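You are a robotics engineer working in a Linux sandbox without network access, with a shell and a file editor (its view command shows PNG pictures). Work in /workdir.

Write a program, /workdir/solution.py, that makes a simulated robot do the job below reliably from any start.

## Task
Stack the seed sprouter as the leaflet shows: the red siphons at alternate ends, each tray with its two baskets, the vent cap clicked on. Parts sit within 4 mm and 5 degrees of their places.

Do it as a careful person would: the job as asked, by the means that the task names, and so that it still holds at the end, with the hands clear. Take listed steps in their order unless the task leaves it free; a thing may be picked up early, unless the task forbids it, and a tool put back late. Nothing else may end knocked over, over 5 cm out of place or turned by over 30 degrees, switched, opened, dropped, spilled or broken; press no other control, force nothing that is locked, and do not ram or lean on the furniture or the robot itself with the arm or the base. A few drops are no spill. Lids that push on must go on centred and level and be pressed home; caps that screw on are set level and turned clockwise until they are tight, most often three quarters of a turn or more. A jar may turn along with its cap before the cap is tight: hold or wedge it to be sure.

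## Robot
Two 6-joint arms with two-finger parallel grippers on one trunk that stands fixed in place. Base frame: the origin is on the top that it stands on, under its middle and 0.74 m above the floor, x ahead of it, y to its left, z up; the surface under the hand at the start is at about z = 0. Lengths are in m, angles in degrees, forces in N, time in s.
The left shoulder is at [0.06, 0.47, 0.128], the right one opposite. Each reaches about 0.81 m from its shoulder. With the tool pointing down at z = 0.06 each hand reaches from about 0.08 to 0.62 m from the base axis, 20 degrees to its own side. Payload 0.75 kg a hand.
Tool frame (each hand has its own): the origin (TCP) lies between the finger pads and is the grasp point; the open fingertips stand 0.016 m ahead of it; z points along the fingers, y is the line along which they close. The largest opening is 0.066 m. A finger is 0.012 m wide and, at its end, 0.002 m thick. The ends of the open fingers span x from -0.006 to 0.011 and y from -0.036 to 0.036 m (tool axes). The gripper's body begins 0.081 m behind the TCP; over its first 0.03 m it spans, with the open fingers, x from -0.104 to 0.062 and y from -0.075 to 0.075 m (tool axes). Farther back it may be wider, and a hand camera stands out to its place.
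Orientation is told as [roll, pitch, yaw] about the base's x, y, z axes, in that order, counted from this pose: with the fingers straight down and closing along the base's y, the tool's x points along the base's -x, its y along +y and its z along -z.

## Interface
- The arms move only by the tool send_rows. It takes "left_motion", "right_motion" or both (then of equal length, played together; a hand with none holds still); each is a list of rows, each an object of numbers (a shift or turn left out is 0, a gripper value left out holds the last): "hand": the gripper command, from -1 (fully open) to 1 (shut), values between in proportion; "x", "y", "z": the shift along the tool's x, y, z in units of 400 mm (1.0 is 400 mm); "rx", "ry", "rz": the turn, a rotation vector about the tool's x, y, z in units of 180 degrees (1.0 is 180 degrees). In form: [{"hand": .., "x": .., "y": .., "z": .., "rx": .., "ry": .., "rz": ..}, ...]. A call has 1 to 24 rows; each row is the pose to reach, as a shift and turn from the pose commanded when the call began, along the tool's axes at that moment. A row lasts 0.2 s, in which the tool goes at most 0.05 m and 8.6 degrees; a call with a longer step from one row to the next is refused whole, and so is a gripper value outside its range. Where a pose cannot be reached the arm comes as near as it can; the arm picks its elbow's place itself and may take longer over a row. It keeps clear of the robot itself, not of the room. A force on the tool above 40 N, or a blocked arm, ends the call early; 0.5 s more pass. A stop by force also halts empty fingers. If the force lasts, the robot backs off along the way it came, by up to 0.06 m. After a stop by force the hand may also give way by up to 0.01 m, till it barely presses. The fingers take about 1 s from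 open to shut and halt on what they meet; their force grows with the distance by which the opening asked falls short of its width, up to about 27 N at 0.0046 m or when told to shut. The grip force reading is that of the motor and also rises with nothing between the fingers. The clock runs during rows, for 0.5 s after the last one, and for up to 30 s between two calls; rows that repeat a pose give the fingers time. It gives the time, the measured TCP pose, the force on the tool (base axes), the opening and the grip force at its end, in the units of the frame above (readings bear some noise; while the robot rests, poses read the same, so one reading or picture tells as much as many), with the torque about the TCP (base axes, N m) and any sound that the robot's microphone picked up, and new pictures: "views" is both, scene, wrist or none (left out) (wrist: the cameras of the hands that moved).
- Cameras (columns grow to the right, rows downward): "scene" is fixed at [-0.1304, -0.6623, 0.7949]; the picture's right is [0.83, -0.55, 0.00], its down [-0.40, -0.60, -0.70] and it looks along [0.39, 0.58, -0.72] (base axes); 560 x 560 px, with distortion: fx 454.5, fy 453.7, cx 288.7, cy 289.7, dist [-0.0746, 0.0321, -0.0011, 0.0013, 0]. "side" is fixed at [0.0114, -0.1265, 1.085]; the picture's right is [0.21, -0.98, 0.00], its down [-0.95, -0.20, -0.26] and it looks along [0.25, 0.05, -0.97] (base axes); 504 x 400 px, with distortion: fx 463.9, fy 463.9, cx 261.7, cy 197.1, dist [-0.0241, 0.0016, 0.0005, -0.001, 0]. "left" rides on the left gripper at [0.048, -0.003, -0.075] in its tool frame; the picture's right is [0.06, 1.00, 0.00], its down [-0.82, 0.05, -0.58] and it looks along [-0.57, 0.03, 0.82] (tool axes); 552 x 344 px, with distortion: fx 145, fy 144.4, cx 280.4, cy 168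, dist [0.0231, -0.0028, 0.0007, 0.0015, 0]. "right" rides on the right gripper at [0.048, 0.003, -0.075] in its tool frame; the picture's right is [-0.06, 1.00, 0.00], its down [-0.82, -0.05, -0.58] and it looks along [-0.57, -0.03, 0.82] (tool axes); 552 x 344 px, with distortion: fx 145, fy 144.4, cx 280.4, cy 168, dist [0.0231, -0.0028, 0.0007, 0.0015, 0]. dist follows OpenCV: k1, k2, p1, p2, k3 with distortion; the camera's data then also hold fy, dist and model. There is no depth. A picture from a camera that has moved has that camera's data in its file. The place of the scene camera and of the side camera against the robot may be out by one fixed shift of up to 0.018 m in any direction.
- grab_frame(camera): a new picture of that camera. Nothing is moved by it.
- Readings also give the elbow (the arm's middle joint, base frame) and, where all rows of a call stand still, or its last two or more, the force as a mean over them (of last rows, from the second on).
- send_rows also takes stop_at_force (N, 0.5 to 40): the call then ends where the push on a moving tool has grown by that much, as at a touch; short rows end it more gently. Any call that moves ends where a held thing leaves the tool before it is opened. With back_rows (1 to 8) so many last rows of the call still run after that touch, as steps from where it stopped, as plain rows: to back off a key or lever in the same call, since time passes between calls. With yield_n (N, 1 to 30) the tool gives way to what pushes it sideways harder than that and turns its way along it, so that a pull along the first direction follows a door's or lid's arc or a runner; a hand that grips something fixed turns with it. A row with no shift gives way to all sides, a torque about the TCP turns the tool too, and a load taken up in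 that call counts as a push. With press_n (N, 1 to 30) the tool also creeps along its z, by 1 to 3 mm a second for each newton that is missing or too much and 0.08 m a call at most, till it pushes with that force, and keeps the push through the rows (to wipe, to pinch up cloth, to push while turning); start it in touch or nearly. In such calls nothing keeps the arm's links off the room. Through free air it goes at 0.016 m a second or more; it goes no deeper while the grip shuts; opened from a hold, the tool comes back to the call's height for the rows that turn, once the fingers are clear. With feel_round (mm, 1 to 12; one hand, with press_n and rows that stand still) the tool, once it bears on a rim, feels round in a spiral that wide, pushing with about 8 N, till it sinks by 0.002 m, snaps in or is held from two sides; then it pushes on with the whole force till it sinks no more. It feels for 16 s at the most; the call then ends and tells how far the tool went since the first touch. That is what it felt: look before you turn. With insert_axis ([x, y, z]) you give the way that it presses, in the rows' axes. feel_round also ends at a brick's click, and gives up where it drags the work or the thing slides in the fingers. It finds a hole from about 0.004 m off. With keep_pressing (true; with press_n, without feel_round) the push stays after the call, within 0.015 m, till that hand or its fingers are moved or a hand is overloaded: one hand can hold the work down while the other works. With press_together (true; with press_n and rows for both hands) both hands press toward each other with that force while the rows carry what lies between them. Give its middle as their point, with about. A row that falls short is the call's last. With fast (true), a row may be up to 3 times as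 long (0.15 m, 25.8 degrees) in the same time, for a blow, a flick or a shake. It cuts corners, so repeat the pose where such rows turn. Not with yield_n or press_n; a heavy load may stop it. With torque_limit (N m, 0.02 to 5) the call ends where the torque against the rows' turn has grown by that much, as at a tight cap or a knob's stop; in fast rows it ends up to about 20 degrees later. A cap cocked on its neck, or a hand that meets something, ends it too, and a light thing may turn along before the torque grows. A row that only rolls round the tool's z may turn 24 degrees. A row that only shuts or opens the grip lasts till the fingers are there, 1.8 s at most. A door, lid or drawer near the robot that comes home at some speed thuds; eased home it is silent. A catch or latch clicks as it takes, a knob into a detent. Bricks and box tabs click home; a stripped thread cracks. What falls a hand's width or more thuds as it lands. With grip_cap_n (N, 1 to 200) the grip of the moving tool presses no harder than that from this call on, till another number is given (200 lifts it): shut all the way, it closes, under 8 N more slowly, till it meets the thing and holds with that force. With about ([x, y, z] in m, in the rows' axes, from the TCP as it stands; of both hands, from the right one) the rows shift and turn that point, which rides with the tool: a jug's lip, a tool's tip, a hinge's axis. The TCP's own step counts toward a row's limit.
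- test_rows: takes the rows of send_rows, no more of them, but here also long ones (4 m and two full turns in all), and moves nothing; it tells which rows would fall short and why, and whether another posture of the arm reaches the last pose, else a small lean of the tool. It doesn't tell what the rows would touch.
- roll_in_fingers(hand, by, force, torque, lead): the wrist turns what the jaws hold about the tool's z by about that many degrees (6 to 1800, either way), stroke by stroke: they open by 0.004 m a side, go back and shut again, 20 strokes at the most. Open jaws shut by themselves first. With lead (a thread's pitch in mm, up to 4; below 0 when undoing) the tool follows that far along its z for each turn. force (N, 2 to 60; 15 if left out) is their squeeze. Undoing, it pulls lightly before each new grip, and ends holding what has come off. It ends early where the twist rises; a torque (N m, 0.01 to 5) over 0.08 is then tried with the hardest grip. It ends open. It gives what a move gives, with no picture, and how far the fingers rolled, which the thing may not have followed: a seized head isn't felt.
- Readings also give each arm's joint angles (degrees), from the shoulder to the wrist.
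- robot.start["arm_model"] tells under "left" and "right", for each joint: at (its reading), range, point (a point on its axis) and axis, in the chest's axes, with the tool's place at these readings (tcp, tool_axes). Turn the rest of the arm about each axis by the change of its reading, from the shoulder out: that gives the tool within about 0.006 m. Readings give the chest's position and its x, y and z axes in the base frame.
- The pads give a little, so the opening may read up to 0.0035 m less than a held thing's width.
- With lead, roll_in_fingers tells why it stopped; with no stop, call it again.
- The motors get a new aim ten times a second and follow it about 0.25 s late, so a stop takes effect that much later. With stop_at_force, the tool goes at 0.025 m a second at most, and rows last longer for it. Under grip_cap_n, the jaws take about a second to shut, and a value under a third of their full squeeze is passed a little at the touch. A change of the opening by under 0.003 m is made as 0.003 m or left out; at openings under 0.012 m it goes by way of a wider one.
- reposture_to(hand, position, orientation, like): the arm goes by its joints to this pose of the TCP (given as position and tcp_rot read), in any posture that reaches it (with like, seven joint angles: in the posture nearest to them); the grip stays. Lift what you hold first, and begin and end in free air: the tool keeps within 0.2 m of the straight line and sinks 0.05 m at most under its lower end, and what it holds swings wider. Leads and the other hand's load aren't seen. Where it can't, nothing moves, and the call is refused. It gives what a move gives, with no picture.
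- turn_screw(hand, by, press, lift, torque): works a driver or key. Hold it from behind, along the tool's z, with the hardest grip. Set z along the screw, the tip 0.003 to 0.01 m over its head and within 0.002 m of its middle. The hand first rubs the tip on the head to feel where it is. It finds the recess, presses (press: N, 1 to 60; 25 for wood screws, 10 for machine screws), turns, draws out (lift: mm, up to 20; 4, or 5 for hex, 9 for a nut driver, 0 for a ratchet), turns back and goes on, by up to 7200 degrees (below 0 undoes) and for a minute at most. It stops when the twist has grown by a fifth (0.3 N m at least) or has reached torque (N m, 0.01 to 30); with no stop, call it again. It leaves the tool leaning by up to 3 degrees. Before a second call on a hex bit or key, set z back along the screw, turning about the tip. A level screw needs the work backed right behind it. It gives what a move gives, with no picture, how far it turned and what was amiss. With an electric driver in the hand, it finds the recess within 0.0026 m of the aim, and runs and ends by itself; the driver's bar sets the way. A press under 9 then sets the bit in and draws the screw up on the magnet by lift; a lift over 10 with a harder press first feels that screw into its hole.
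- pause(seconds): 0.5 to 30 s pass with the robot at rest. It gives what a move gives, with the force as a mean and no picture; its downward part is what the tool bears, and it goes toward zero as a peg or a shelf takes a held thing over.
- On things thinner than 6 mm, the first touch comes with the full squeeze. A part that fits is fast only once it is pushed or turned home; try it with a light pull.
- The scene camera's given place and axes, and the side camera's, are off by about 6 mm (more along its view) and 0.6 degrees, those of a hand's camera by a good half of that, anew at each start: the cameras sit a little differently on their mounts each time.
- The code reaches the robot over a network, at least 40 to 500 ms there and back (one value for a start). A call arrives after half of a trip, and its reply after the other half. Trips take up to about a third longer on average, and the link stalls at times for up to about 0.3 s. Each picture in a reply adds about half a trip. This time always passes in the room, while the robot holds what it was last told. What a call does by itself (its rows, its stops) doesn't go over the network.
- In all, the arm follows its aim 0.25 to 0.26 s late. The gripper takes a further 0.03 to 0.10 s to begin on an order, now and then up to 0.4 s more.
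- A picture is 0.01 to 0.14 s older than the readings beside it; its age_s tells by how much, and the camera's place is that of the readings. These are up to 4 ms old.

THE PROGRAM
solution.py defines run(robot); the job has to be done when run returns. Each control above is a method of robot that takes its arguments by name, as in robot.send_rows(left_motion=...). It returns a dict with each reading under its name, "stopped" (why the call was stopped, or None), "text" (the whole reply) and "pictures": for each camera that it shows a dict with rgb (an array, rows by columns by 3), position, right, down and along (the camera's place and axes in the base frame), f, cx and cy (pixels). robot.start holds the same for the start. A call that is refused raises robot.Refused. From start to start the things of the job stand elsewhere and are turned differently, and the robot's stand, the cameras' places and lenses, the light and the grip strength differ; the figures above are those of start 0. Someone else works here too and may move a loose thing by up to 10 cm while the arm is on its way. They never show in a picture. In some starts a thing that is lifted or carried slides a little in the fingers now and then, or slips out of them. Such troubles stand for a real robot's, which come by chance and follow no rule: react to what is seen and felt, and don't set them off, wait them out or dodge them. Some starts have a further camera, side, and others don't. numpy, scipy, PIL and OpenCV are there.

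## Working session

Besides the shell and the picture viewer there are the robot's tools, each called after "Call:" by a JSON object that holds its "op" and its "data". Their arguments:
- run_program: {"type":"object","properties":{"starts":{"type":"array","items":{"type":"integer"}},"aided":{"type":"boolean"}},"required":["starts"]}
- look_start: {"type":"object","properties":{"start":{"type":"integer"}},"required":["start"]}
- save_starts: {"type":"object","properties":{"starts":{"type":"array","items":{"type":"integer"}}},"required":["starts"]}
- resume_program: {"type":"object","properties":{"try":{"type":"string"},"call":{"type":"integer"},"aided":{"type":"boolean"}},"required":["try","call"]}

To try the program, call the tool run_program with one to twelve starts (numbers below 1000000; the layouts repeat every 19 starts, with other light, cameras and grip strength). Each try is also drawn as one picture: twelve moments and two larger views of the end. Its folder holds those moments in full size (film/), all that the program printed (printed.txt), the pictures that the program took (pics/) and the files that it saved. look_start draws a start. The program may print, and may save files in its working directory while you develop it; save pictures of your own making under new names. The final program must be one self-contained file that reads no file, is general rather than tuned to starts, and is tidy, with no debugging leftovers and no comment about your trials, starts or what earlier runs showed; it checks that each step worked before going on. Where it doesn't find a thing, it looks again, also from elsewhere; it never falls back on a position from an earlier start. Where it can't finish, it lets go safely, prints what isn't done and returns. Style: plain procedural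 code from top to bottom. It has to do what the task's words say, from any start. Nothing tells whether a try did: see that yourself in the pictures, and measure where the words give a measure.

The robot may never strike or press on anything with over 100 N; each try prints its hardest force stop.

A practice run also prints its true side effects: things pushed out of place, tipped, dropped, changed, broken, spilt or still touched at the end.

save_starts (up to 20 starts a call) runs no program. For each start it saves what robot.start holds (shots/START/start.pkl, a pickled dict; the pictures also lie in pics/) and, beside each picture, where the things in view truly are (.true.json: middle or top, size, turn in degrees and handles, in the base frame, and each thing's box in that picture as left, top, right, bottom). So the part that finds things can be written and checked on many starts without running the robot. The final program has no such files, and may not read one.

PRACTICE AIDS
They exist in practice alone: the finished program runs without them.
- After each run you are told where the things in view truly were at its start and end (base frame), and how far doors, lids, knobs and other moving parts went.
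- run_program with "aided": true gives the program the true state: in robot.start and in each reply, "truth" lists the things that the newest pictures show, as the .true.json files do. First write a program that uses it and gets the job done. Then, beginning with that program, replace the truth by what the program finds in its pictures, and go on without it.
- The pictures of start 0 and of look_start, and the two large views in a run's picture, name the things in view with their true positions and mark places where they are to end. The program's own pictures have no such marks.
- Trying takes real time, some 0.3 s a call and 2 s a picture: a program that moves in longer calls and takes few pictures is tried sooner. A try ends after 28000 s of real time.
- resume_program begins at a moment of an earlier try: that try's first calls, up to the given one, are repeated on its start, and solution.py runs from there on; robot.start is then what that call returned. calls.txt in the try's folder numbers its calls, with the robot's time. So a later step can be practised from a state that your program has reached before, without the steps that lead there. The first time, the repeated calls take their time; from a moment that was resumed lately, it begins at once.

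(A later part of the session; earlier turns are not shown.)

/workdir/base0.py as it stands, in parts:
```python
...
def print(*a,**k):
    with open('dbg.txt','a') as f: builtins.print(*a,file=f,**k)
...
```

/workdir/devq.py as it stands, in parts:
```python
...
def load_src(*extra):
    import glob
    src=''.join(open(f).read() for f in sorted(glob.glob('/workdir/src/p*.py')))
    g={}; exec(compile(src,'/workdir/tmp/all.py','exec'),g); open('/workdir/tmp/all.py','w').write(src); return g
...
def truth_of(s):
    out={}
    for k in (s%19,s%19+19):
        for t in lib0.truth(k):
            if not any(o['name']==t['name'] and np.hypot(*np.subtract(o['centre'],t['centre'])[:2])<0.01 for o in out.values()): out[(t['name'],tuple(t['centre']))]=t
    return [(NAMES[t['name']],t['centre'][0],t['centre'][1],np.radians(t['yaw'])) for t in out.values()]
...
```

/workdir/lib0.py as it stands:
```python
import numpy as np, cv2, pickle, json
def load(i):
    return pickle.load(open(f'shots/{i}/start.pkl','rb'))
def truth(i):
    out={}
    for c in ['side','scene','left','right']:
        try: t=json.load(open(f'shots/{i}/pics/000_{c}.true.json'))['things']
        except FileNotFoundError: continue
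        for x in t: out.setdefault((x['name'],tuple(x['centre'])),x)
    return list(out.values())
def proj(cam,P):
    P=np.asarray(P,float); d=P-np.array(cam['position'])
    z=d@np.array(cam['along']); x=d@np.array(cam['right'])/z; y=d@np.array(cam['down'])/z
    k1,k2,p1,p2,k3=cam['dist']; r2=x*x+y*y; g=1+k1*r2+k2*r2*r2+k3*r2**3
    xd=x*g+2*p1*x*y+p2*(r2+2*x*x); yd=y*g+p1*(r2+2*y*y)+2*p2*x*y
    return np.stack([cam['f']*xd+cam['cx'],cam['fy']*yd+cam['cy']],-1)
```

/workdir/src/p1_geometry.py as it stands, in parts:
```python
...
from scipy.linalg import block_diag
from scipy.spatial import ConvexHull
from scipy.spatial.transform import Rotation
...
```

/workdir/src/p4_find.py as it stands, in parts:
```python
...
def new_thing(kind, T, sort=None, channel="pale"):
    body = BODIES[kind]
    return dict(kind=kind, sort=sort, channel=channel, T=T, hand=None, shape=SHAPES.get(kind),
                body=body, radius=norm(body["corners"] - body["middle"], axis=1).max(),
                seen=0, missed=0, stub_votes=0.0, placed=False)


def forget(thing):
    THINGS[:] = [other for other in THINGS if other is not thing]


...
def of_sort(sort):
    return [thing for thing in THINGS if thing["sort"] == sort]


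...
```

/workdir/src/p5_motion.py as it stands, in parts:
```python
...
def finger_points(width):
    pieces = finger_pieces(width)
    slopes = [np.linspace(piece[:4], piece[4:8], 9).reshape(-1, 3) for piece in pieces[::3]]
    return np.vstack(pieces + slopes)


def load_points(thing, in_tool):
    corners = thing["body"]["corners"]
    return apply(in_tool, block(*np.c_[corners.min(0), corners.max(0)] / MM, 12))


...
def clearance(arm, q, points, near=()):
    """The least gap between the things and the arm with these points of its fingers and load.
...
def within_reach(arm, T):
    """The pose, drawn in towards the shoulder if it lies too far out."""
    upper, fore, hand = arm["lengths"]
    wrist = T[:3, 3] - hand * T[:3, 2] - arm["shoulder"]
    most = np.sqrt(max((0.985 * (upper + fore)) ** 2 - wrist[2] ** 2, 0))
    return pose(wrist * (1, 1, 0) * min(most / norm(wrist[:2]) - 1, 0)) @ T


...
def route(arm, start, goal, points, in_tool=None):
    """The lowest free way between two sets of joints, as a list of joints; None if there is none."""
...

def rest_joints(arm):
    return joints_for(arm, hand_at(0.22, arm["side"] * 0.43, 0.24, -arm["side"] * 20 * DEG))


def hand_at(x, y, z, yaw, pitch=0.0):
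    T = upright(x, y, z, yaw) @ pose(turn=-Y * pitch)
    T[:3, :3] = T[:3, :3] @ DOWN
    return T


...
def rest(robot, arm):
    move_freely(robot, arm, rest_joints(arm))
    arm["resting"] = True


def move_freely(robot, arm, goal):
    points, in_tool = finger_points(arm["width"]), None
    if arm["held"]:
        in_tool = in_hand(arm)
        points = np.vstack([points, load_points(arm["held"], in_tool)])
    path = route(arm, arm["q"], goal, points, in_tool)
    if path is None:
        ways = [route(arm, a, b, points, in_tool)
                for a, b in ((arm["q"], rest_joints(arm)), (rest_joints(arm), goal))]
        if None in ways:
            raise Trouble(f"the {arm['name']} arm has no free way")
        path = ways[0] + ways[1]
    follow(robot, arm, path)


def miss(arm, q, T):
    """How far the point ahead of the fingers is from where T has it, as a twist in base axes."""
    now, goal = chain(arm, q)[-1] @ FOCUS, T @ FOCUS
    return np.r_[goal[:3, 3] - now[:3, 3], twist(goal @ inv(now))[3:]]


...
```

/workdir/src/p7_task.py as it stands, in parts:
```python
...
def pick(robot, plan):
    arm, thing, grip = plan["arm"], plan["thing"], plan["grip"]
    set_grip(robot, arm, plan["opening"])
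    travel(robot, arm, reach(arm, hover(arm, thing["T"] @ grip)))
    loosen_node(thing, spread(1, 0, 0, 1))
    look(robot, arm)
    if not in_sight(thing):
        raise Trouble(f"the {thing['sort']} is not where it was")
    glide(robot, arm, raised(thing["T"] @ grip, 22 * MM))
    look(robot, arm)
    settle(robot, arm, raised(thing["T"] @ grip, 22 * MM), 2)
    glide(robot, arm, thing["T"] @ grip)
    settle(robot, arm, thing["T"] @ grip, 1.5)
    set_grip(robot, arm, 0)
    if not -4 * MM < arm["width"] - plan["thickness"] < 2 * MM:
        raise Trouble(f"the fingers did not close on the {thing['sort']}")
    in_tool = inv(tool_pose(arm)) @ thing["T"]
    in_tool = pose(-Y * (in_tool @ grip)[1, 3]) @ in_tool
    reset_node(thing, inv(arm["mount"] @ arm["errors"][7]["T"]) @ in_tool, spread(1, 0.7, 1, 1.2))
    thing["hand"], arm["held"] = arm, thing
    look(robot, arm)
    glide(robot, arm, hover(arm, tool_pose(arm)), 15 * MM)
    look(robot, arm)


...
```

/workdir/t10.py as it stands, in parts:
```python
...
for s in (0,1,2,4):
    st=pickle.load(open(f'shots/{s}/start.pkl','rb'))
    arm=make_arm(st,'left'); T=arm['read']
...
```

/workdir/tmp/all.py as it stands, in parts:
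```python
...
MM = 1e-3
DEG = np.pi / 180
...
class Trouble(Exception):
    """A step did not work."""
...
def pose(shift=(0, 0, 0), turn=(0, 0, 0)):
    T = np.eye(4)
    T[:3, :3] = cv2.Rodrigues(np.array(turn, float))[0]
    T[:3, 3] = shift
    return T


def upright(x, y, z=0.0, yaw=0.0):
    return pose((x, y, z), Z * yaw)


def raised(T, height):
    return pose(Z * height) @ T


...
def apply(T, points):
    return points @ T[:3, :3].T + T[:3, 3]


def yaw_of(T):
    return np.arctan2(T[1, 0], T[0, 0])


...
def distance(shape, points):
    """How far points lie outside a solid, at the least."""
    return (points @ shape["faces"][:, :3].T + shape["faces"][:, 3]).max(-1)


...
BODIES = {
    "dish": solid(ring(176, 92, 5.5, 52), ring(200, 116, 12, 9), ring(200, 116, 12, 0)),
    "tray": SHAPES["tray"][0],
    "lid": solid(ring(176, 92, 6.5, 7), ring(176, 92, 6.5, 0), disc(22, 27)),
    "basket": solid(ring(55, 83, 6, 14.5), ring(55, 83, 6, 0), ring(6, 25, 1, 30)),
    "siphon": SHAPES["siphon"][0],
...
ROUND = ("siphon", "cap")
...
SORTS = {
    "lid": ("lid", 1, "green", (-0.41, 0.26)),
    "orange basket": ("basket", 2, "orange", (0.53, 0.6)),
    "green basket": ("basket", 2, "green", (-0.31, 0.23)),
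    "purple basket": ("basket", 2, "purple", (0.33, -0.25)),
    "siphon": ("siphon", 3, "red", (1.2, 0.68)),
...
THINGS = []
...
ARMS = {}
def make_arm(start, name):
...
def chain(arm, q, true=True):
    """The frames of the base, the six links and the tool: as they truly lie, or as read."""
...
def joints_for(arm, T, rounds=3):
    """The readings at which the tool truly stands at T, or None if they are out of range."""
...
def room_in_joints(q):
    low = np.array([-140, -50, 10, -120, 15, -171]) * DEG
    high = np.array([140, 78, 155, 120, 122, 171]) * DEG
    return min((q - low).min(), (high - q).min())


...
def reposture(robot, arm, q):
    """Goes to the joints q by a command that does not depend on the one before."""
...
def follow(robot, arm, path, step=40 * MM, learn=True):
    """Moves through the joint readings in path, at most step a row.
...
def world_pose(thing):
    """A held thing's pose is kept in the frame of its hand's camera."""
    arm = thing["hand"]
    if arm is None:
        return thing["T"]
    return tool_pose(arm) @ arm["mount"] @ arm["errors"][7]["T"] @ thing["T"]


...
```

Call:
{"op": "run_program", "data": {"starts": [2,17], "aided": true}}

```text
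start 2: the program ran to its end; ended at 126 s after 79 calls; force stops 1, the hardest at 42 N; side effects: none; picture: runs/013_start2/film.png
truly, at the start (base frame, m): sprouter dish middle [0.316, -0.013, 0.026], turned -88.0 degrees; sprouter tray middle [0.226, 0.231, 0.023], turned -95.0 degrees; siphon cap middle [0.226, 0.022, 0.015], turned 97.0 degrees; green seed basket middle [0.511, 0.349, 0.015], turned 31.0 degrees; green seed basket middle [0.539, 0.137, 0.015], turned -109.0 degrees; sprouter tray middle [0.264, -0.261, 0.023], turned -92.0 degrees; siphon cap middle [0.175, 0.101, 0.015], turned 140.0 degrees; orange seed basket middle [0.468, 0.027, 0.015], turned -174.0 degrees; orange seed basket middle [0.467, -0.076, 0.015], turned -83.0 degrees; sprouter tray middle [0.353, 0.239, 0.023], turned -95.0 degrees; siphon cap middle [0.114, 0.082, 0.015], turned 154.0 degrees; purple seed basket middle [0.481, -0.244, 0.015], turned -9.0 degrees; purple seed basket middle [0.468, -0.409, 0.015], turned -64.0 degrees; sprouter lid middle [0.38, -0.221, 0.014], turned -87.0 degrees; vent cap middle [0.192, -0.057, 0.011], turned -179.0 degrees; sprouter leaflet middle [0.644, -0.189, 0.133], turned -89.0 degrees
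truly, at the end (base frame, m): sprouter dish middle [0.316, -0.013, 0.026], turned -88.0 degrees; sprouter tray middle [0.226, 0.231, 0.023], turned -95.0 degrees; siphon cap middle [0.226, 0.022, 0.015], turned 97.0 degrees; green seed basket middle [0.511, 0.349, 0.015], turned 31.0 degrees; green seed basket middle [0.539, 0.137, 0.015], turned -109.0 degrees; sprouter tray middle [0.264, -0.261, 0.023], turned -92.0 degrees; siphon cap middle [0.175, 0.101, 0.015], turned 140.0 degrees; orange seed basket middle [0.468, 0.027, 0.015], turned -174.0 degrees; orange seed basket middle [0.467, -0.076, 0.015], turned -83.0 degrees; sprouter tray middle [0.353, 0.239, 0.023], turned -95.0 degrees; siphon cap middle [0.114, 0.082, 0.015], turned 154.0 degrees; purple seed basket middle [0.481, -0.244, 0.015], turned -9.0 degrees; purple seed basket middle [0.468, -0.409, 0.015], turned -64.0 degrees; sprouter lid middle [0.385, -0.218, 0.014], turned -87.0 degrees; vent cap middle [0.385, -0.218, 0.021], turned -28.0 degrees; sprouter leaflet middle [0.644, -0.189, 0.133], turned -89.0 degrees

start 17: the program ran to its end; ended at 137 s after 85 calls; force stops 0; side effects: none; picture: runs/013_start17/film.png
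truly, at the start (base frame, m): sprouter dish middle [0.282, 0.023, 0.026], turned -85.0 degrees; sprouter tray middle [0.139, 0.251, 0.023], turned -31.0 degrees; siphon cap middle [0.118, 0.095, 0.015], turned -129.0 degrees; green seed basket middle [0.55, 0.312, 0.015], turned 59.0 degrees; green seed basket middle [0.533, 0.153, 0.015], turned -105.0 degrees; sprouter tray middle [0.13, -0.206, 0.023], turned -147.0 degrees; siphon cap middle [0.092, -0.084, 0.015], turned 131.0 degrees; orange seed basket middle [0.424, 0.117, 0.015], turned 10.0 degrees; orange seed basket middle [0.425, -0.012, 0.015], turned -23.0 degrees; sprouter tray middle [0.33, 0.291, 0.023], turned -88.0 degrees; siphon cap middle [0.162, 0.099, 0.015], turned -104.0 degrees; purple seed basket middle [0.451, -0.148, 0.015], turned 8.0 degrees; purple seed basket middle [0.415, -0.378, 0.015], turned 151.0 degrees; sprouter lid middle [0.306, -0.204, 0.014], turned -100.0 degrees; vent cap middle [0.098, -0.032, 0.011], turned 145.0 degrees; sprouter leaflet middle [0.604, -0.24, 0.133], turned -90.0 degrees
truly, at the end (base frame, m): sprouter dish middle [0.282, 0.023, 0.026], turned -85.0 degrees; sprouter tray middle [0.139, 0.251, 0.023], turned -31.0 degrees; siphon cap middle [0.118, 0.095, 0.015], turned -129.0 degrees; green seed basket middle [0.55, 0.312, 0.015], turned 59.0 degrees; green seed basket middle [0.533, 0.153, 0.015], turned -105.0 degrees; sprouter tray middle [0.13, -0.206, 0.023], turned -147.0 degrees; siphon cap middle [0.092, -0.084, 0.015], turned 131.0 degrees; orange seed basket middle [0.424, 0.117, 0.015], turned 10.0 degrees; orange seed basket middle [0.425, -0.012, 0.015], turned -23.0 degrees; sprouter tray middle [0.33, 0.291, 0.023], turned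 -88.0 degrees; siphon cap middle [0.162, 0.099, 0.015], turned -104.0 degrees; purple seed basket middle [0.451, -0.148, 0.015], turned 8.0 degrees; purple seed basket middle [0.415, -0.378, 0.015], turned 151.0 degrees; sprouter lid middle [0.3, -0.207, 0.014], turned -101.0 degrees; vent cap middle [0.3, -0.207, 0.021], turned 118.0 degrees; sprouter leaflet middle [0.604, -0.24, 0.133], turned -90.0 degrees
```

```bash
cd /workdir && for s in 2 17; do tail -n +2 runs/013_start$s/dbg.txt | cut -c1-420; done
```

```text
PICK vent cap [0.194, -0.052, -0.0] right (0, 0, 0, 0) call 40 t 55.2
   grip 50.0 -> 50.0
   look 43 thing 1.00/1.00 base    TRUE [0.192, -0.057] yaw -179.0 tilt 0 z [0.0, 0.021]
   glide 44 [  1.2  -0.7  -0.7 |  0.1   0.0  -0.1] F [0.4, 2.0, 3.5]
   look 45 thing 1.00/1.00 base    TRUE [0.192, -0.057] yaw -179.0 tilt 0 z [0.0, 0.021]
   settle 1 [  1.1  -0.5  -0.7 |  0.1   0.0   1.0] -> [ -0.1   0.5  -0.1 |  0.3   0.3  -0.0]
   glide 47 [ -1.1   0.3  -1.0 | -0.1   0.2   0.1] F [0.3, 1.9, 3.9]
   settle 1 [ -1.1   0.3  -1.0 | -0.1   0.2   0.1] -> [ -0.4   0.1  -0.8 | -0.2  -0.0   0.2]
   grip 0.0 -> 30.9
   look 50 thing 1.00/0.55 base   grip[ -0.6   0.4   1.3 |  0.6  -0.6  -0.5] TRUE [0.191, -0.057] yaw -179.0 tilt 0 z [0.0, 0.021]
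   glide 51 [  1.7  -0.2   1.3 | -0.1  -0.4  -0.3] F [-0.5, -0.6, -6.6]
   look 52 thing 0.95/0.39 base   grip[ -0.6   0.5   1.6 |  1.0  -0.9  -0.5] TRUE [0.19, -0.057] yaw -179.0 tilt 0 z [0.059, 0.081]
   look 55 thing - base 1.00/0.71 rel[ -0.4  -2.6  61.7 |  0.1  -0.2  -0.2] grip[ -0.4   0.5   1.5 |  1.0  -0.9  -0.5] TRUE [0.383, -0.22] yaw -29.0 tilt 1 z [0.072, 0.094]
   glide 56 [ -0.6   0.7  -0.6 | -0.1  -0.0   0.3] F [1.6, 0.9, 4.8]
   look 57 thing - base 0.98/0.73 rel[ -0.9  -0.8  24.5 |  0.1  -0.2  -0.3] grip[ -0.2   0.5   1.4 |  1.0  -1.0  -0.5] TRUE [0.381, -0.221] yaw -29.0 tilt 1 z [0.035, 0.056]
   settle 1 [  0.5   1.9  -0.6 |  0.4  -0.9   0.3] -> [ -0.3  -0.2   0.9 | -0.1   0.0  -0.2]
   look 59 thing - base 1.00/0.73 rel[  1.0  -1.8  23.1 | -0.8  -0.7   0.2] grip[ -0.2   0.5   1.4 |  1.0  -1.0  -0.5] TRUE [0.382, -0.219] yaw -28.0 tilt 1 z [0.033, 0.055]
   dip 12 rel[ -0.9  -0.5  11.9 |  0.3   0.2   0.1] F [-1.2, -2.0, 3.1] None q [  39.77   29.3    90.89   -3.89   60.88 -111.85] o-q [ 0.11 -0.08 -0.4   0.07  0.22 -0.03] []
   dip 7 rel[ -1.2   0.3   6.4 |  0.7   0.6   0.2] F [-4.4, -3.3, 1.5] None q [  39.84   30.09   90.88   -3.96   60.74 -111.81] o-q [-0.03 -0.18 -0.34  0.06  0.17 -0.02] []
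   dip 2 rel[ -1.5   0.7   2.7 |  1.1   0.9   0.2] F [0.4, -0.3, 3.2] None q [  39.82   30.63   90.84   -3.94   60.68 -111.82] o-q [ 0.05 -0.01 -0.31 -0.04  0.09  0.02] []
   dip -3 rel[ -1.8   1.2   0.5 |  1.3   1.0   0.2] F [-2.2, -1.8, 7.0] None q [  39.82   30.9    90.91   -3.93   60.56 -111.81] o-q [ 0.03  0.45 -0.43 -0.02  0.15  0.  ] []
   look 64 thing - base 1.00/0.67 rel[ -1.5   0.7   0.5 |  1.3   1.0   0.2] grip[ -0.1   0.4   0.9 |  1.0  -1.0  -0.5] TRUE [0.379, -0.221] yaw -28.0 tilt 3 z [0.01, 0.033]
   press 4 rel[ -1.3   0.5   0.4 |  1.3   1.0   0.2] F [-2.8, -2.8, 7.7] [-2.73, -2.25, 7.67] q [  39.82   30.95   90.85   -3.93   60.57 -111.81] o-q [ 0.03  0.39 -0.36 -0.02  0.14 -0.  ] []
   look 66 thing - base 1.00/0.66 rel[ -1.3   0.3   0.4 |  1.3   1.0   0.2] grip[ -0.1   0.4   0.6 |  1.0  -1.0  -0.5] TRUE [0.379, -0.221] yaw -28.0 tilt 3 z [0.01, 0.033]
   press 8 rel[ -0.8  -0.4  -0.8 |  1.2   0.9   0.2] F [-5.5, -5.3, 10.2] [-1.38, -1.13, 10.45] q [  39.83   31.07   90.92   -3.96   60.16 -111.77] o-q [ 0.02  0.28 -0.44  0.01  0.55 -0.04] ['heard: snap']
   look 68 thing - base 0.99/0.66 rel[ -0.8  -0.5  -0.8 |  1.2   0.9   0.2] grip[ -0.0   0.4   0.6 |  1.0  -1.0  -0.5] TRUE [0.38, -0.221] yaw -28.0 tilt 2 z [0.009, 0.032]
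   press 12 rel[ -0.6  -0.8  -0.8 |  1.2   0.9   0.2] F [-2.6, -1.2, 13.6] [-2.56, -1.8, 14.71] q [  39.82   31.13   90.83   -3.96   60.19 -111.78] o-q [ 0.03  0.22 -0.34  0.    0.51 -0.03] []
   look 70 thing - base 0.99/0.66 rel[ -0.6  -0.8  -0.8 |  1.2   0.8   0.2] grip[ -0.0   0.4   0.6 |  1.0  -1.0  -0.5] TRUE [0.38, -0.221] yaw -28.0 tilt 2 z [0.01, 0.032]
   press 18 rel[ -0.1  -2.2  -0.8 |  0.7   0.7   0.3] F [-3.6, -2.2, 20.3] [-2.53, -1.72, 20.25] q [  39.83   31.06   90.93   -4.12   59.67 -111.77] o-q [ 0.02  0.29 -0.45  0.16  1.04 -0.04] []
   look 72 thing - base 0.89/0.66 rel[ -0.1  -2.1  -0.8 |  0.7   0.7   0.3] grip[ -0.1   0.4   0.5 |  1.0  -1.0  -0.5] TRUE [0.381, -0.22] yaw -28.0 tilt 2 z [0.01, 0.032]
   press 24 rel[  1.3  -4.6  -1.8 | -0.0   0.2   0.3] F [-3.7, -1.0, 27.4] [-2.5, -1.33, 26.44] q [  39.77   31.08   91.11   -4.1    58.62 -111.81] o-q [ 0.08  0.27 -0.63  0.15  2.09  0.  ] []
   look 74 thing - base 0.00/0.66 rel[  1.3  -4.6  -1.7 | -0.0   0.2   0.3] grip[ -0.1   0.4   0.5 |  1.0  -1.0  -0.5] TRUE [0.383, -0.218] yaw -28.0 tilt 1 z [0.01, 0.031]
   press 30 rel[  2.0  -7.0  -8.7 | -0.8  -0.3   0.4] F [-4.9, -2.0, 37.7] [-4.35, -2.71, 32.19] q [  39.69   31.57   91.87   -4.25   56.46 -111.83] o-q [ 0.16 -0.23 -1.38  0.29  4.25  0.02] []
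   look 76 thing - base 0.00/0.65 rel[  2.0  -6.9  -8.7 | -0.8  -0.2   0.4] grip[ -0.1   0.4   0.5 |  1.0  -1.0  -0.5] TRUE [0.385, -0.217] yaw -28.0 tilt 0 z [0.01, 0.031]
['stopped', 'text', 't', 'left_position', 'left_tcp_rot', 'left_force', 'left_mean force', 'left_moment', 'left_width', 'left_gripper_force', 'left_joint angles', 'left_elbow', 'right_position', 'right_tcp_rot', 'right_force', 'right_mean force', 'right_moment', 'right_width', 'right_gripper_force', 'right_joint angles', 'right_elbow', "right joints allow a turn about the tool's z of", 'chest position', 'chest axes',
   !! call 77 send_rows t: 124.4
left_position: [0.2173, 0.4317, 0.2417]
left_tcp_rot: [-0.3, -0.2, -20.0]
left_force: [0.4, -0.1, -0.4]
left_mean force: [0.76, -0.42, 0.33]
left_moment: [0.02, 0.04, 0.03]
left_width: 0.066
left_gripper_force: 0.0
left_joint angles: [13.4, -37.6, 0.0, 120.0, 0.3, 97.5, -6.6]
left_elbow: [-0.072, 0.5019, 0.402]
right_position: [0.3858, -0.2169, 0.0242]
right_tcp_rot: [0.9, 3.5, 153.6]
right_force: [0.6, -0.1, -0.1]
right_mean force: [-4.06, -2.28, 38.77]
right_moment: [0.13, -0.05, 0.02
   grip 44.0 -> 37.1
   open rel[  2.0  -6.9  -8.7 | -0.8  -0.2   0.4] F [0.6, -0.1, -0.1] [-4.06, -2.28, 38.77] q [  39.57   31.5    91.92   -4.3    56.05 -111.61] o-q [ 0.28 -0.16 -1.44  0.34  4.66 -0.19] ['stops so far: 1, the hardest at 42 N', 'stopped in row 1 (right hand): the force on the tool passed its limit at 42 N (the readings are from after the stop); the commanded pose is now the measured one']
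   up rel[  2.0  -6.9  -8.7 | -0.8  -0.2   0.4] F [-0.5, 0.3, -5.6] None q [  40.06   27.71   87.48   -4.04   66.1  -111.6 ] o-q [-0.21  3.64  3.    0.08 -5.39 -0.21] ['stops so far: 1, the hardest at 42 N']
   look 79 thing - base 0.00/0.78 rel[  2.0  -6.8  -8.7 | -0.8  -0.2   0.4]  TRUE [0.385, -0.218] yaw -28.0 tilt 0 z [0.01, 0.031]
END t 125.7 calls 79 cpu 22.272261846
PICK vent cap [0.097, -0.034, -0.0] right (0, 16, np.float64(1.5), 0) call 40 t 55.6
   grip 50.0 -> 49.9
   look 44 thing 1.00/1.00 base    TRUE [0.098, -0.032] yaw 145.0 tilt 0 z [0.0, 0.021]
   glide 45 [  0.3  -0.8  -0.5 | -0.2   0.0  -0.3] F [-0.5, 2.0, 4.2]
   look 46 thing 0.95/1.00 base    TRUE [0.098, -0.032] yaw 145.0 tilt 0 z [0.0, 0.021]
   settle 1 [  0.1  -0.9  -1.1 | -0.2   0.1  -0.9] -> [ -0.1  -0.7  -1.1 | -0.0  -0.0  -0.3]
   glide 48 [ -0.9  -0.2  -0.7 | -0.1   0.1  -0.0] F [0.4, 1.2, 5.1]
   settle 1 [ -0.9  -0.2  -0.7 | -0.1   0.1  -0.0] -> [  0.0   0.5  -0.5 |  0.1  -0.1   0.1]
   grip 0.0 -> 31.0
   look 51 thing 0.88/0.63 base   grip[  1.0   1.0   1.8 |  0.4   1.3  -0.3] TRUE [0.098, -0.032] yaw 145.0 tilt 0 z [0.0, 0.021]
   glide 52 [ -1.0   2.2   1.2 |  0.2   0.3   0.2] F [0.8, 1.3, -6.8]
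   look 53 thing 0.89/0.55 base   grip[  1.1   0.8   1.9 |  0.3   0.9   0.2] TRUE [0.099, -0.034] yaw 145.0 tilt 0 z [0.059, 0.08]
   look 55 thing - base 1.00/0.41 rel[  0.5  -0.0  59.3 |  0.0  -0.0  -0.1] grip[  1.1   0.8   2.0 |  0.3   0.9   0.2] TRUE [0.307, -0.202] yaw 122.0 tilt 1 z [0.07, 0.092]
   glide 56 [  0.4  -1.0  -0.3 | -0.3  -0.1  -0.1] F [0.5, 0.7, 4.6]
   look 57 thing - base 0.98/0.45 rel[  1.1   0.4  24.3 |  0.1  -0.2   0.1] grip[  1.1   0.8   2.0 |  0.3   0.9   0.2] TRUE [0.307, -0.202] yaw 122.0 tilt 1 z [0.035, 0.057]
   settle 7 [  1.7   0.1  -0.4 |  0.4  -0.9  -0.1] -> [ -0.6   0.0   0.2 |  0.1  -0.1  -0.2]
   look 65 thing - base 0.97/0.45 rel[  1.5  -1.7  23.6 | -0.6  -0.8   0.2] grip[  1.1   0.8   2.0 |  0.3   0.9   0.2] TRUE [0.309, -0.202] yaw 122.0 tilt 2 z [0.034, 0.057]
   dip 12 rel[ -0.6   0.2  13.2 |  0.4   0.6   0.1] F [-1.7, -1.8, 3.2] None q [ 38.52  15.51 111.49  23.99  43.6  -68.85] o-q [-0.14  0.21 -0.42  0.38  0.06 -0.34] []
   dip 7 rel[ -1.6   1.1   8.3 |  0.9   1.2   0.1] F [-1.5, -1.7, 3.1] None q [ 38.55  16.29 111.51  23.93  43.54 -68.8 ] o-q [-0.06  0.21 -0.42  0.27  0.05 -0.08] []
   dip 2 rel[ -2.9   2.0   2.7 |  1.5   2.0   0.1] F [-1.4, -2.5, 2.0] None q [ 38.53  17.27 111.42  23.89  43.63 -68.84] o-q [-0.    0.02 -0.32  0.25 -0.1   0.01] []
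   dip -3 rel[ -3.8   2.3  -0.2 |  1.8   2.3   0.0] F [-5.3, -4.0, 3.7] None q [ 38.49  17.76 111.41  23.88  43.62 -68.8 ] o-q [ 0.02  0.4  -0.39  0.22 -0.01 -0.07] []
   look 70 thing - base 1.00/0.42 rel[ -3.7   1.7  -0.1 |  1.8   2.3   0.0] grip[  1.0   0.8   1.7 |  0.3   0.9   0.2] TRUE [0.304, -0.206] yaw 122.0 tilt 2 z [0.011, 0.033]
   press 4 rel[ -2.9   1.7  -0.4 |  1.7   2.3   0.1] F [-5.8, -5.5, 7.8] [-5.08, -5.01, 8.03] q [ 38.61  17.85 111.34  23.84  43.5  -68.75] o-q [-0.11  0.3  -0.32  0.27  0.12 -0.11] []
   look 72 thing - base 1.00/0.42 rel[ -2.7   1.5  -0.3 |  1.6   2.3   0.1] grip[  1.0   0.7   1.4 |  0.3   0.9   0.2] TRUE [0.305, -0.205] yaw 122.0 tilt 2 z [0.01, 0.033]
   press 8 rel[ -2.2   1.4  -0.7 |  1.6   2.3   0.1] F [-4.2, -5.8, 11.1] [-4.11, -5.76, 11.15] q [ 38.66  17.98 111.27  23.85  43.44 -68.73] o-q [-0.16  0.18 -0.25  0.25  0.18 -0.13] []
   look 74 thing - base 1.00/0.42 rel[ -2.2   1.3  -0.7 |  1.6   2.3   0.2] grip[  1.0   0.7   1.3 |  0.3   0.9   0.2] TRUE [0.305, -0.205] yaw 122.0 tilt 2 z [0.01, 0.032]
   press 12 rel[  0.4   0.2  -1.4 |  1.3   1.9   0.1] F [-3.5, -7.7, 15.6] [-3.67, -6.03, 14.7] q [ 38.78  18.2  111.17  24.09  42.8  -68.84] o-q [-0.28 -0.04 -0.15  0.01  0.82 -0.03] ['heard: snap']
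   look 76 thing - base 1.00/0.41 rel[  0.2   0.1  -1.3 |  1.3   1.9   0.1] grip[  1.0   0.8   1.3 |  0.3   0.9   0.2] TRUE [0.306, -0.202] yaw 122.0 tilt 2 z [0.01, 0.032]
   press 18 rel[  3.4  -0.7  -1.7 |  1.0   1.3  -0.0] F [-4.9, -8.2, 21.9] [-5.18, -7.69, 20.83] q [ 38.93  18.35 111.17  24.56  41.98 -69.1 ] o-q [-0.43 -0.19 -0.15 -0.46  1.64  0.24] []
   look 78 thing - base 0.69/0.40 rel[  3.2  -0.6  -1.8 |  1.0   1.3  -0.0] grip[  1.0   0.8   1.4 |  0.3   0.9   0.2] TRUE [0.307, -0.2] yaw 121.0 tilt 1 z [0.01, 0.031]
   press 24 rel[  8.8  -1.0  -8.0 |  0.7   0.6   0.0] F [-4.3, -9.2, 25.8] [-4.87, -8.8, 25.46] q [ 39.35  19.52 111.17  25.53  40.16 -69.86] o-q [-0.85 -1.37 -0.15 -1.43  3.46  1.  ] []
   look 80 thing - base 0.32/0.38 rel[  8.8  -1.0  -8.0 |  0.7   0.6   0.0] grip[  1.0   0.8   1.3 |  0.3   0.9   0.2] TRUE [0.309, -0.196] yaw 119.0 tilt 0 z [0.01, 0.031]
   press 30 rel[ 15.0  -2.2 -10.0 |  0.3  -0.5  -0.2] F [-6.3, -13.1, 36.8] [-6.2, -11.43, 34.06] q [ 39.66  20.05 111.12  26.64  38.57 -70.58] o-q [-1.16 -1.9  -0.1  -2.54  5.05  1.72] []
   look 82 thing - base 0.13/0.37 rel[ 15.0  -2.2  -9.9 |  0.3  -0.5  -0.1] grip[  1.0   0.8   1.3 |  0.3   0.9   0.2] TRUE [0.311, -0.191] yaw 118.0 tilt 0 z [0.01, 0.031]
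['stopped', 'text', 't', 'left_position', 'left_tcp_rot', 'left_force', 'left_mean force', 'left_moment', 'left_width', 'left_gripper_force', 'left_joint angles', 'left_elbow', 'right_position', 'right_tcp_rot', 'right_force', 'right_mean force', 'right_moment', 'right_width', 'right_gripper_force', 'right_joint angles', 'right_elbow', "right joints allow a turn about the tool's z of", 'chest position', 'chest axes',
   grip 44.0 -> 42.2
   open rel[ 15.0  -2.2  -9.9 |  0.3  -0.5  -0.1] F [-3.1, -8.0, 33.1] [-3.63, -8.73, 32.7] q [ 39.7   20.2  111.09  27.02  37.82 -70.78] o-q [-1.19 -2.04 -0.07 -2.92  5.8   1.92] []
   up rel[ 15.0  -2.2  -9.9 |  0.3  -0.5  -0.1] F [0.6, 1.5, -7.3] None q [ 37.23  16.76 110.81  22.79  47.59 -68.14] o-q [ 1.28  1.39  0.21  1.32 -3.97 -0.72] []
   look 85 thing - base 0.01/0.52 rel[ 15.0  -2.2  -9.9 |  0.3  -0.5  -0.2]  TRUE [0.3, -0.207] yaw 118.0 tilt 0 z [0.01, 0.031]
END t 137.3 calls 85 cpu 28.602746963
```

```bash
cd /workdir && cp -r src tmp/src_v1 && python - <<'E'
import pickle
L=pickle.load(open('runs/013_start2/log.pkl','rb'))
for n,kw,r in L:
    if 'heard' in r['text']: print({k:v for k,v in r.items() if not k.startswith(('left','right','chest','text','truth','pictures'))})
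    if r.get('stopped'): print(repr(r['stopped']))
E
cat > src/p6_plan.py <<'E'
# ---------------------------------------------------------------- choosing a grip

# The leaflet's steps: each sort of part, and its seat on the uppermost tier of the stack.
STEPS = [step for level, colour in enumerate(("green", "orange", "purple")) for step in (
    ("tray", upright(0, 0, 41 * MM, np.pi) if level else upright(0, 0, 47 * MM)),
    (colour + " basket", upright(-56.5 * MM, 0, 9 * MM)),
    (colour + " basket", upright(7 * MM, 0, 9 * MM)),
    ("siphon", upright(65 * MM, 0, 9 * MM)))]
STEPS += [("lid", upright(0, 0, 41 * MM)), ("vent cap", upright(0, 0, 10 * MM))]
TIERS = ("dish", "tray", "lid")
TABLE = dict(kind="table", T=np.eye(4))

# For each kind: the point that the pads take (the divider of a tray, the tab of a basket, the
# knob of the lid) in mm, the turns that leave the thing the same in degrees, and its grips.
# A grip is the hand's turn on the thing, the thickness held, the opening to come with, a cost.
GRIPS = {
    "tray": ((-25, 0, 23), (0,), [(90, 5.5, 28, 0), (-90, 5.5, 28, 0)]),
    "basket": ((0, 0, 23), (0, 180), [(90, 7, 26, 0), (0, 21, 38, 4)]),
    "siphon": ((0, 0, 18), range(0, 360, 15), [(0, 19, 34, 0)]),
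    "lid": ((0, 0, 19), (0, 180), [(turn, 22, 44, 0) for turn in range(0, 180, 30)]),
    "cap": ((0, 0, 13), range(0, 360, 15), [(0, 32, 50, 0)]),
}
PAD = pose(np.array([3, 0, 8]) * MM)
HOVER = 60 * MM


def stacked():
    return [thing for thing in THINGS if thing["placed"]]


def tiers():
    return sorted((thing for thing in stacked() if thing["kind"] in TIERS), key=lambda thing: thing["T"][2, 3])


def loose(sort):
    """The parts of a sort that are still to be stacked; those nearest to the stack come first."""
    to_dish = inv(tiers()[0]["T"])
    return sorted((thing for thing in of_sort(sort) if not thing["placed"]),
                  key=lambda thing: distance(BODIES["dish"], apply(to_dish, thing["T"][:3, 3])))


def hover(arm, T, lift=HOVER):
    return within_reach(arm, raised(T, lift))


def stance_cost(arm, T, points, near, depth):
    """What speaks against the tool going straight down by depth to T; inf if it cannot."""
    cost = 0
    for tool in (raised(T, depth), T, hover(arm, T)):
        q = joints_for(arm, tool, 1)
        if q is None or room_in_joints(q) < 3 * DEG:
            return np.inf
        gap = clearance(arm, q, points, near)
        if gap < 5 * MM:
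            return np.inf
        cost = max(cost, (max(25 * MM - gap, 0) / (10 * MM)) ** 2
                   + (max(25 * DEG - room_in_joints(q), 0) / (15 * DEG)) ** 2)
    return cost


def best_turn(arm, thing, T, base, grip, opening):
    """The cost and the turn of the best way to stand at a thing that is at T, on base."""
    near = [thing] if base is TABLE else [base, thing] + stacked()
    depth = 45 * MM if base is not TABLE and thing["kind"] in ("basket", "siphon") else 22 * MM
    fingers = finger_points(opening)
    best = (np.inf, 0)
    for turn in GRIPS[thing["kind"]][1]:
        if best[0] > 0:
            tool = T @ upright(0, 0, 0, turn * DEG) @ grip
            best = min(best, (stance_cost(arm, tool, fingers, near, depth), turn * DEG))
    return best


def best_plan(thing, start, base, seat, limit=np.inf):
    """The best way to take a thing from start to its seat on base, if one costs less than limit."""
    point, _, grips = GRIPS[thing["kind"]]
    origin = thing["base"] if start is thing["T"] else TABLE
    plan = None
    for pitch in np.array([0, 8, -8, 16, -16, 24, -24, 32, -32, 40, -40, 48, -48]) * DEG:
        for spin, thickness, opening, cost in grips:
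            cost += (pitch / (16 * DEG)) ** 2
            grip = hand_at(*np.array(point) * MM, spin * DEG, pitch) @ inv(PAD)
            for arm in ARMS.values():
                if cost >= limit:
                    continue
                pick_cost, a = best_turn(arm, thing, start, origin, grip, opening * MM)
                if cost + pick_cost >= limit:
                    continue
                place_cost, b = best_turn(arm, thing, base["T"] @ seat, base, grip, opening * MM)
                if cost + pick_cost + place_cost < limit:
                    limit = cost + pick_cost + place_cost
                    plan = dict(arm=arm, thing=thing, grip=upright(0, 0, 0, a) @ grip, base=base,
                                seat=seat @ upright(0, 0, 0, b - a), thickness=thickness * MM,
                                opening=opening * MM, cost=limit,
                                note=(spin, round(pitch / DEG), round(pick_cost, 1), round(place_cost, 1)))
    return plan


def free_spots(thing):
    """Upright poses on the mat with room around them, the handiest first."""
    here = world_pose(thing)
    points = load_points(thing, np.eye(4))
    grid = np.mgrid[0.1:0.47:0.03, -0.42:0.43:0.03].reshape(2, -1).T
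    way = norm(grid - here[:2, 3], axis=1) + 2 * np.maximum(0.25 - norm(grid - tiers()[0]["T"][:2, 3], axis=1), 0)
    for x, y in grid[np.argsort(way)]:
        for turn in (0,) if thing["kind"] in ROUND else (0, 45, -45, 90):
            spot = upright(x, y, 0, yaw_of(here) + turn * DEG)
            if all(distance(other["body"], apply(inv(other["T"]) @ spot, points)).min() > 18 * MM
                   for other in THINGS if other is not thing and other["hand"] is None):
                yield spot


def grown_stack(step):
    """The tiers that will have been added to the stack when this step's turn comes."""
    tower = tiers()
    for sort, seat in [(sort, seat) for sort, seat in STEPS[:step] if sort in TIERS][len(tower) - 1:]:
        tower.append(dict(new_thing(sort, tower[-1]["T"] @ seat), placed=True))
    return tower[len(tiers()):]


def plan_step(thing, start, step, limit=np.inf):
    """The best way from start to the seat of a step, with the stack as high as it will be by then."""
    added = grown_stack(step)
    THINGS.extend(added)
    plan = best_plan(thing, start, tiers()[-1], STEPS[step][1], limit)
    for tier in added:
        forget(tier)
    return plan


def plan_relay(thing, step, limit):
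    """A way to set a thing down on a free spot, from which it is easy to stack."""
    easiest = best_plan(thing, thing["T"], TABLE, thing["T"], limit) if thing["base"] is TABLE else dict(cost=0)
    if easiest is None:
        return None
    for count, spot in zip(range(60), free_spots(thing)):
        plan = (plan_step(thing, spot, step, 3 + count / 5)
                and best_plan(thing, thing["T"], TABLE, spot, min(limit, easiest["cost"] + 2 + count / 5)))
        if plan:
            return plan
    return None


def choose(thing, step):
    """The plan for a thing: straight to its seat, or to a handier spot if that is much easier."""
    plan = plan_step(thing, thing["T"], step)
    if plan is None or plan["cost"] > 10:
        plan = plan_relay(thing, step, plan["cost"] - 5 if plan else np.inf) or plan
    return plan


E
sed -i 's/seen=0, missed=0, stub_votes=0.0, placed=False)/seen=0, missed=0, stub_votes=0.0, placed=False, base=TABLE)/' src/p4_find.py
cat > t9.py <<'E'
from devq import *
import time
for s in map(int,sys.argv[1:]):
    g=load_src(); globals().update(g); st=pickle.load(open(f'shots/{s}/start.pkl','rb')); t0=time.time()
    for n in ('left','right'): ARMS[n]=make_arm(st,n); ARMS[n]['q']=rest_joints(ARMS[n])
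    for sort,x,y,yaw in truth_of(s):
        THINGS.append(new_thing(SORTS[sort][0] if sort in SORTS else sort,upright(x,y,0,yaw),sort))
    for k,T in (('foot',np.eye(4)),('pole',np.eye(4)),('turret',upright(0.06,0.47)),('turret',upright(0.06,-0.47))): THINGS.append(new_thing(k,T))
    base=of_sort('dish')[0]; base['placed']=True; out=[]
    if base['T'][1,0]>0: base['T']=base['T']@upright(0,0,0,np.pi)
    def go(arm,q,pts,it=None,tag=''):
        p=route(arm,arm['q'],q,pts,it)
        if p is None:
            p=detour(arm,arm['q'],q,pts,it); out.append('{%s %s}'%(tag,'detour' if p else 'NOWAY'))
        arm['q']=q
    def do(p):
        arm,t=p['arm'],p['thing']; fp=finger_points(p['opening'])
        for o in ARMS.values():
            if o is not arm: go(o,rest_joints(o),finger_points(0.03),tag='rest')
        go(arm,joints_for(arm,hover(arm,t['T']@p['grip'])),fp,tag='pick')
        t['hand']=arm; it=inv(p['grip']); goal=p['base']['T']@p['seat']
        q=joints_for(arm,hover(arm,goal@p['grip']@pose(-X*0.03*(t['kind'] in TIERS and p['base'] is not TABLE))))
        if q is None: out.append('{NOHOVER}')
        else: go(arm,q,np.vstack([finger_points(p['thickness']),load_points(t,it)]),it,'place')
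        arm['q']=joints_for(arm,hover(arm,goal@p['grip']))
        t['hand']=None; t['T']=goal; t['placed']=p['base'] is not TABLE
    W={sort:loose(sort) for sort in SORTS}
    for k,(sort,seat) in enumerate(STEPS):
        if not W[sort]: continue
        t=W[sort].pop(0); p=choose(t,k)
        if p and p['base'] is TABLE: out.append('EARLY:%s%s->%s%s%s'%(sort[:3],t['T'][:2,3],p['seat'][:2,3],p['arm']['name'][0],p['note'])); do(p)
    for k,(sort,seat) in enumerate(STEPS):
        if not loose(sort): out.append('(missing %s)'%sort); continue
        for _ in range(3):
            t=loose(sort)[0]; p=choose(t,k)
            if p is None: out.append('NONE:%s%s'%(sort[:3],t['T'][:2,3])); t['T']=tiers()[-1]['T']@seat; t['placed']=True; break
            if p['base'] is TABLE or p['cost']>6: out.append('%s%s:%s%s'%('RELAY' if p['base'] is TABLE else '',sort[:3],p['arm']['name'][0],p['note']))
            do(p)
            if t['placed']: break
    print(s,'t%.0f'%(time.time()-t0),of_sort('dish')[0]['T'][:2,3],' '.join(out).replace('np.float64','').replace(', ',','),flush=True)
E
python - <<'E'
import re
p='/workdir/src/p5_motion.py'; s=open(p).read()
old=s[s.index("    path = route(arm, arm[\"q\"], goal, points, in_tool)\n"):s.index("def miss(")]
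new='''    if not arm["synced"]:
        reposture(robot, arm, arm["q"])
    path = route(arm, arm["q"], goal, points, in_tool) or detour(arm, arm["q"], goal, points, in_tool)
    if path is None:
        raise Trouble(f"the {arm['name']} arm has no free way")
    follow(robot, arm, path)


'''
s=s.replace(old,new)
s=s.replace('''def rest_joints(arm):''','''def detour(arm, start, goal, points, in_tool):
    """A way round: by a pose beside one of its ends, or else by the arm's place of rest."""
    ends = [chain(arm, q)[-1] for q in (goal, start)]
    shifts = [pose((far * np.cos(a), far * np.sin(a), far / 2))
              for far in (0.06, 0.12) for a in np.array([1, 2, 0, -1, 3, -2]) * arm["side"] * np.pi / 4]
    for via in [joints_for(arm, shift @ T) for shift in shifts for T in ends] + [rest_joints(arm)]:
        if via is not None and clearance(arm, via, points) > 20 * MM:
            there = route(arm, start, via, points, in_tool)
            onward = there and route(arm, via, goal, points, in_tool)
            if onward:
                return there + onward
    return None


def rest_joints(arm):''')
open(p,'w').write(s)
E
export OMP_NUM_THREADS=1; (python t9.py 0 2 4 6 8 10 12 14 16 18 > tmp/o1.txt 2>&1 &  python t9.py 1 3 5 7 9 11 13 15 17 > tmp/o2.txt 2>&1; wait); cat tmp/o1.txt tmp/o2.txt
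```

```text
{'stopped': None, 't': 110.5, 'heard': 'snap'}
'stopped in row 1 (right hand): the force on the tool passed its limit at 42 N (the readings are from after the stop); the commanded pose is now the measured one'
0 t31 [ 0.23 -0.02] EARLY:sip[0.13 0.03]->[0.1  0.12]l(0,0,(0.9),(0.0)) EARLY:sip[ 0.13 -0.03]->[ 0.1  -0.21]r(0,-8,(0.0),0)
2 t35 [ 0.32 -0.01] {place detour} {place detour}
4 t30 [ 0.26 -0.01] ora:l(0,-8,(0.2),(2.8)) {place detour}
6 t68 [ 0.36 -0.04] EARLY:ora[ 0.48 -0.08]->[ 0.22 -0.3 ]r(90,-8,(0.1),0) gre:l(90,-40,(2.4),(2.7)) NONE:tra[0.17 0.24] RELAYora:l(90,-24,(0.6),(0.0)) RELAYora:l(90,0,0,0) RELAYora:l(90,0,0,0) {place detour} {place detour}
8 t34 [ 0.34 -0.02] ora:r(0,-8,(2.1),(1.6)) {place detour} ora:l(0,32,(0.6),(2.4)) {place detour}
10 t23 [0.27 0.03] ora:r(0,-8,(0.4),(1.6)) pur:r(0,24,0,(1.8)) {pick detour} {place detour}
12 t29 [ 0.34 -0.01] gre:l(90,48,(2.8),(2.8)) pur:r(0,-16,(0.8),(1.8)) {place detour} {pick detour} {place detour}
14 t28 [ 0.27 -0.08] tra:l(-90,40,(3.4),(1.5)) {place detour} {pick detour} {place detour}
16 t15 [0.31 0.02] ora:r(0,0,(1.6),(1.1)) pur:r(0,-24,0,(1.9))
18 t22 [ 0.32 -0.02] pur:r(0,16,(0.0),(1.8)) {pick detour} {place detour} {pick detour} {place detour}
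1 t53 [0.29 0.06] EARLY:pur[ 0.44 -0.14]->[ 0.37 -0.39]r(90,0,0,0) {pick detour} {place detour} tra:r(-90,-32,(3.2),(1.5)) {place detour} RELAYpur:r(90,0,0,0) RELAYpur:r(90,-8,0,(0.2)) RELAYpur:r(90,-8,(0.2),0)
3 t26 [ 0.33 -0.03] pur:r(0,16,0,(1.8)) {pick detour} {place detour}
5 t19 [ 0.33 -0.03] ora:l(0,40,(2.0),(2.6)) {pick detour} {place detour}
7 t30 [ 0.35 -0.02] ora:r(0,0,(1.0),(1.1)) ora:l(0,16,(0.4),(1.8)) pur:r(0,16,0,(2.1)) {place detour}
9 t37 [ 0.33 -0.03] gre:l(0,32,(0.9),(2.4)) {place detour}
11 t26 [ 0.27 -0.03] ora:r(0,16,(1.4),(1.8)) {pick detour} {place detour}
13 t23 [0.31 0.02] EARLY:ora[0.43 0.02]->[0.43 0.33]l(90,-8,(0.2),0) pur:r(0,24,(0.0),(1.8))
15 t28 [ 0.31 -0.03] ora:r(90,-8,(3.0),(3.5)) pur:r(90,24,(0.2),(3.6))
17 t29 [0.28 0.02] pur:r(0,24,0,(1.8)) {place detour} {pick detour} {place detour}
```

```bash
cd /workdir && python - <<'E'
p='/workdir/src/p6_plan.py'; s=open(p).read()
a=s.index("def plan_relay(")
s=s[:a]+'''def plan_relay(thing, step, limit):
    """The best way to a free spot from which a thing can be stacked, if both cost less than limit."""
    least = 0
    if thing["base"] is TABLE:
        least = cost_of(best_plan(thing, thing["T"], TABLE, thing["T"], limit)) / 2
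    best = None
    for count, spot in enumerate(free_spots(thing)):
        if limit < least + 2 + count / 8:
            break
        onward = plan_step(thing, spot, step, limit - least)
        plan = onward and best_plan(thing, thing["T"], TABLE, spot, limit - onward["cost"])
        if plan:
            best, limit = plan, plan["cost"] + onward["cost"]
    return best


def cost_of(plan):
    return plan["cost"] if plan else 35


def choose(thing, step):
    """The plan for a thing: straight to its seat, or to a handier spot if that is much easier."""
    plan = plan_step(thing, thing["T"], step)
    if cost_of(plan) > 10:
        plan = plan_relay(thing, step, cost_of(plan) - 4) or plan
    return plan


def assign(sort, first):
    """Pairs the steps from first on that need a sort of part with the parts that suit them best."""
    steps = [step for step in range(first, len(STEPS)) if STEPS[step][0] == sort][:len(loose(sort))]
    if len(loose(sort)) < 2:
        return list(zip(steps, loose(sort)))
    costs = [[cost_of(plan_step(thing, thing["T"], step)) for thing in loose(sort)] for step in steps]
    return [(steps[i], loose(sort)[j]) for i, j in zip(*linear_sum_assignment(costs))]


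'''
a=s.index("def loose(sort)"); b=s.index("def hover(")
s=s[:a]+'''def loose(sort):
    return [thing for thing in of_sort(sort) if not thing["placed"]]


'''+s[b:]
open(p,'w').write(s)
p='/workdir/src/p1_geometry.py'; s=open(p).read()
s=s.replace("from scipy.spatial import ConvexHull","from scipy.optimize import linear_sum_assignment\nfrom scipy.spatial import ConvexHull")
open(p,'w').write(s)
p='t9.py'; s=open(p).read()
a=s.index("    W={sort"); b=s.index("    for k,(sort,seat) in enumerate(STEPS):\n        if not loose")
s=s[:a]+'''    for sort in SORTS:
        for k,t in assign(sort,0):
            p=choose(t,k)
            if p and p['base'] is TABLE: out.append('EARLY:%s%s->%s%s%s'%(sort[:3],t['T'][:2,3],p['seat'][:2,3],p['arm']['name'][0],p['note'])); do(p)
    out.append('t%.0f'%(time.time()-t0))
'''+s[b:]
s=s.replace("t=loose(sort)[0]; p=choose(t,k)","t=assign(sort,k)[0][1]; p=choose(t,k)").replace("out.append('{%s %s}'%(tag,'detour' if p else 'NOWAY'))","out.append('{%s %s}'%(tag,len(p) if p else 'NOWAY'))")
open(p,'w').write(s)
E
export OMP_NUM_THREADS=1; (python t9.py 0 2 4 6 8 10 12 14 16 18 > tmp/o1.txt 2>&1 &  python t9.py 1 3 5 7 9 11 13 15 17 > tmp/o2.txt 2>&1; wait); cat tmp/o1.txt tmp/o2.txt
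```

```text
Still running in the background as job /tmp/bash_jobs.1000/375173437e13 (pid 3742).
```

```bash
cd /workdir && sleep 60; cat tmp/o1.txt tmp/o2.txt
```

```text
0 t82 [ 0.23 -0.02] EARLY:sip[0.13 0.03]->[0.1  0.12]l(0,0,(0.9),(0.0)) t42 {pick 27} {place NOWAY}
2 t65 [ 0.32 -0.01] t22 {place 42} {place 46}
4 t67 [ 0.26 -0.01] t25 ora:l(0,-8,(0.2),(2.8)) {place 45}
6 t67 [ 0.36 -0.04] EARLY:ora[ 0.48 -0.08]->[ 0.22 -0.3 ]r(90,-8,(0.1),0) t24 gre:l(90,-40,(2.4),(2.7)) {place 43}
8 t58 [ 0.34 -0.02] t20 ora:l(0,32,(0.6),(2.4)) ora:r(0,-8,(2.1),(1.6)) {place 19} {place 41}
10 t78 [0.27 0.03] t31 ora:r(0,-8,(0.4),(1.6)) pur:r(0,24,0,(1.8)) {pick 39} {place 22}
12 t67 [ 0.34 -0.01] t21 gre:l(90,48,(2.8),(2.8)) pur:r(0,-16,0,(1.8)) {place 41} {pick 21} {place 21}
14 t87 [ 0.27 -0.08] t28 {place 50} {place 30} {pick 28} {place 21}
1 t74 [0.29 0.06] t27 pur:r(0,32,(0.0),(2.4)) {place 45} {pick 40} {place 24}
3 t69 [ 0.33 -0.03] t29 pur:r(0,16,0,(1.8)) {pick 40} {place 40}
5 t51 [ 0.33 -0.03] t22 ora:l(0,40,(2.0),(3.9)) {pick 25} {place 24}
7 t66 [ 0.35 -0.02] t22 ora:l(0,24,(2.2),(1.8)) pur:r(0,16,0,(2.1)) {place 57}
9 t66 [ 0.33 -0.03] t22 gre:l(0,32,(0.9),(2.4)) {place 43} {pick 19} {place 21}
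11 t61 [ 0.27 -0.03] t23 ora:r(0,16,(1.4),(1.8)) {pick 26} {place 29}
13 t76 [0.31 0.02] EARLY:ora[0.43 0.02]->[0.43 0.27]l(90,-8,(0.2),(0.0)) t31 pur:r(0,-24,0,(1.8)) {place 34}
15 t66 [ 0.31 -0.03] t30
17 t93 [0.28 0.02] t31 pur:r(0,24,0,(1.8)) {place 44} {pick 36} {place 25}
```

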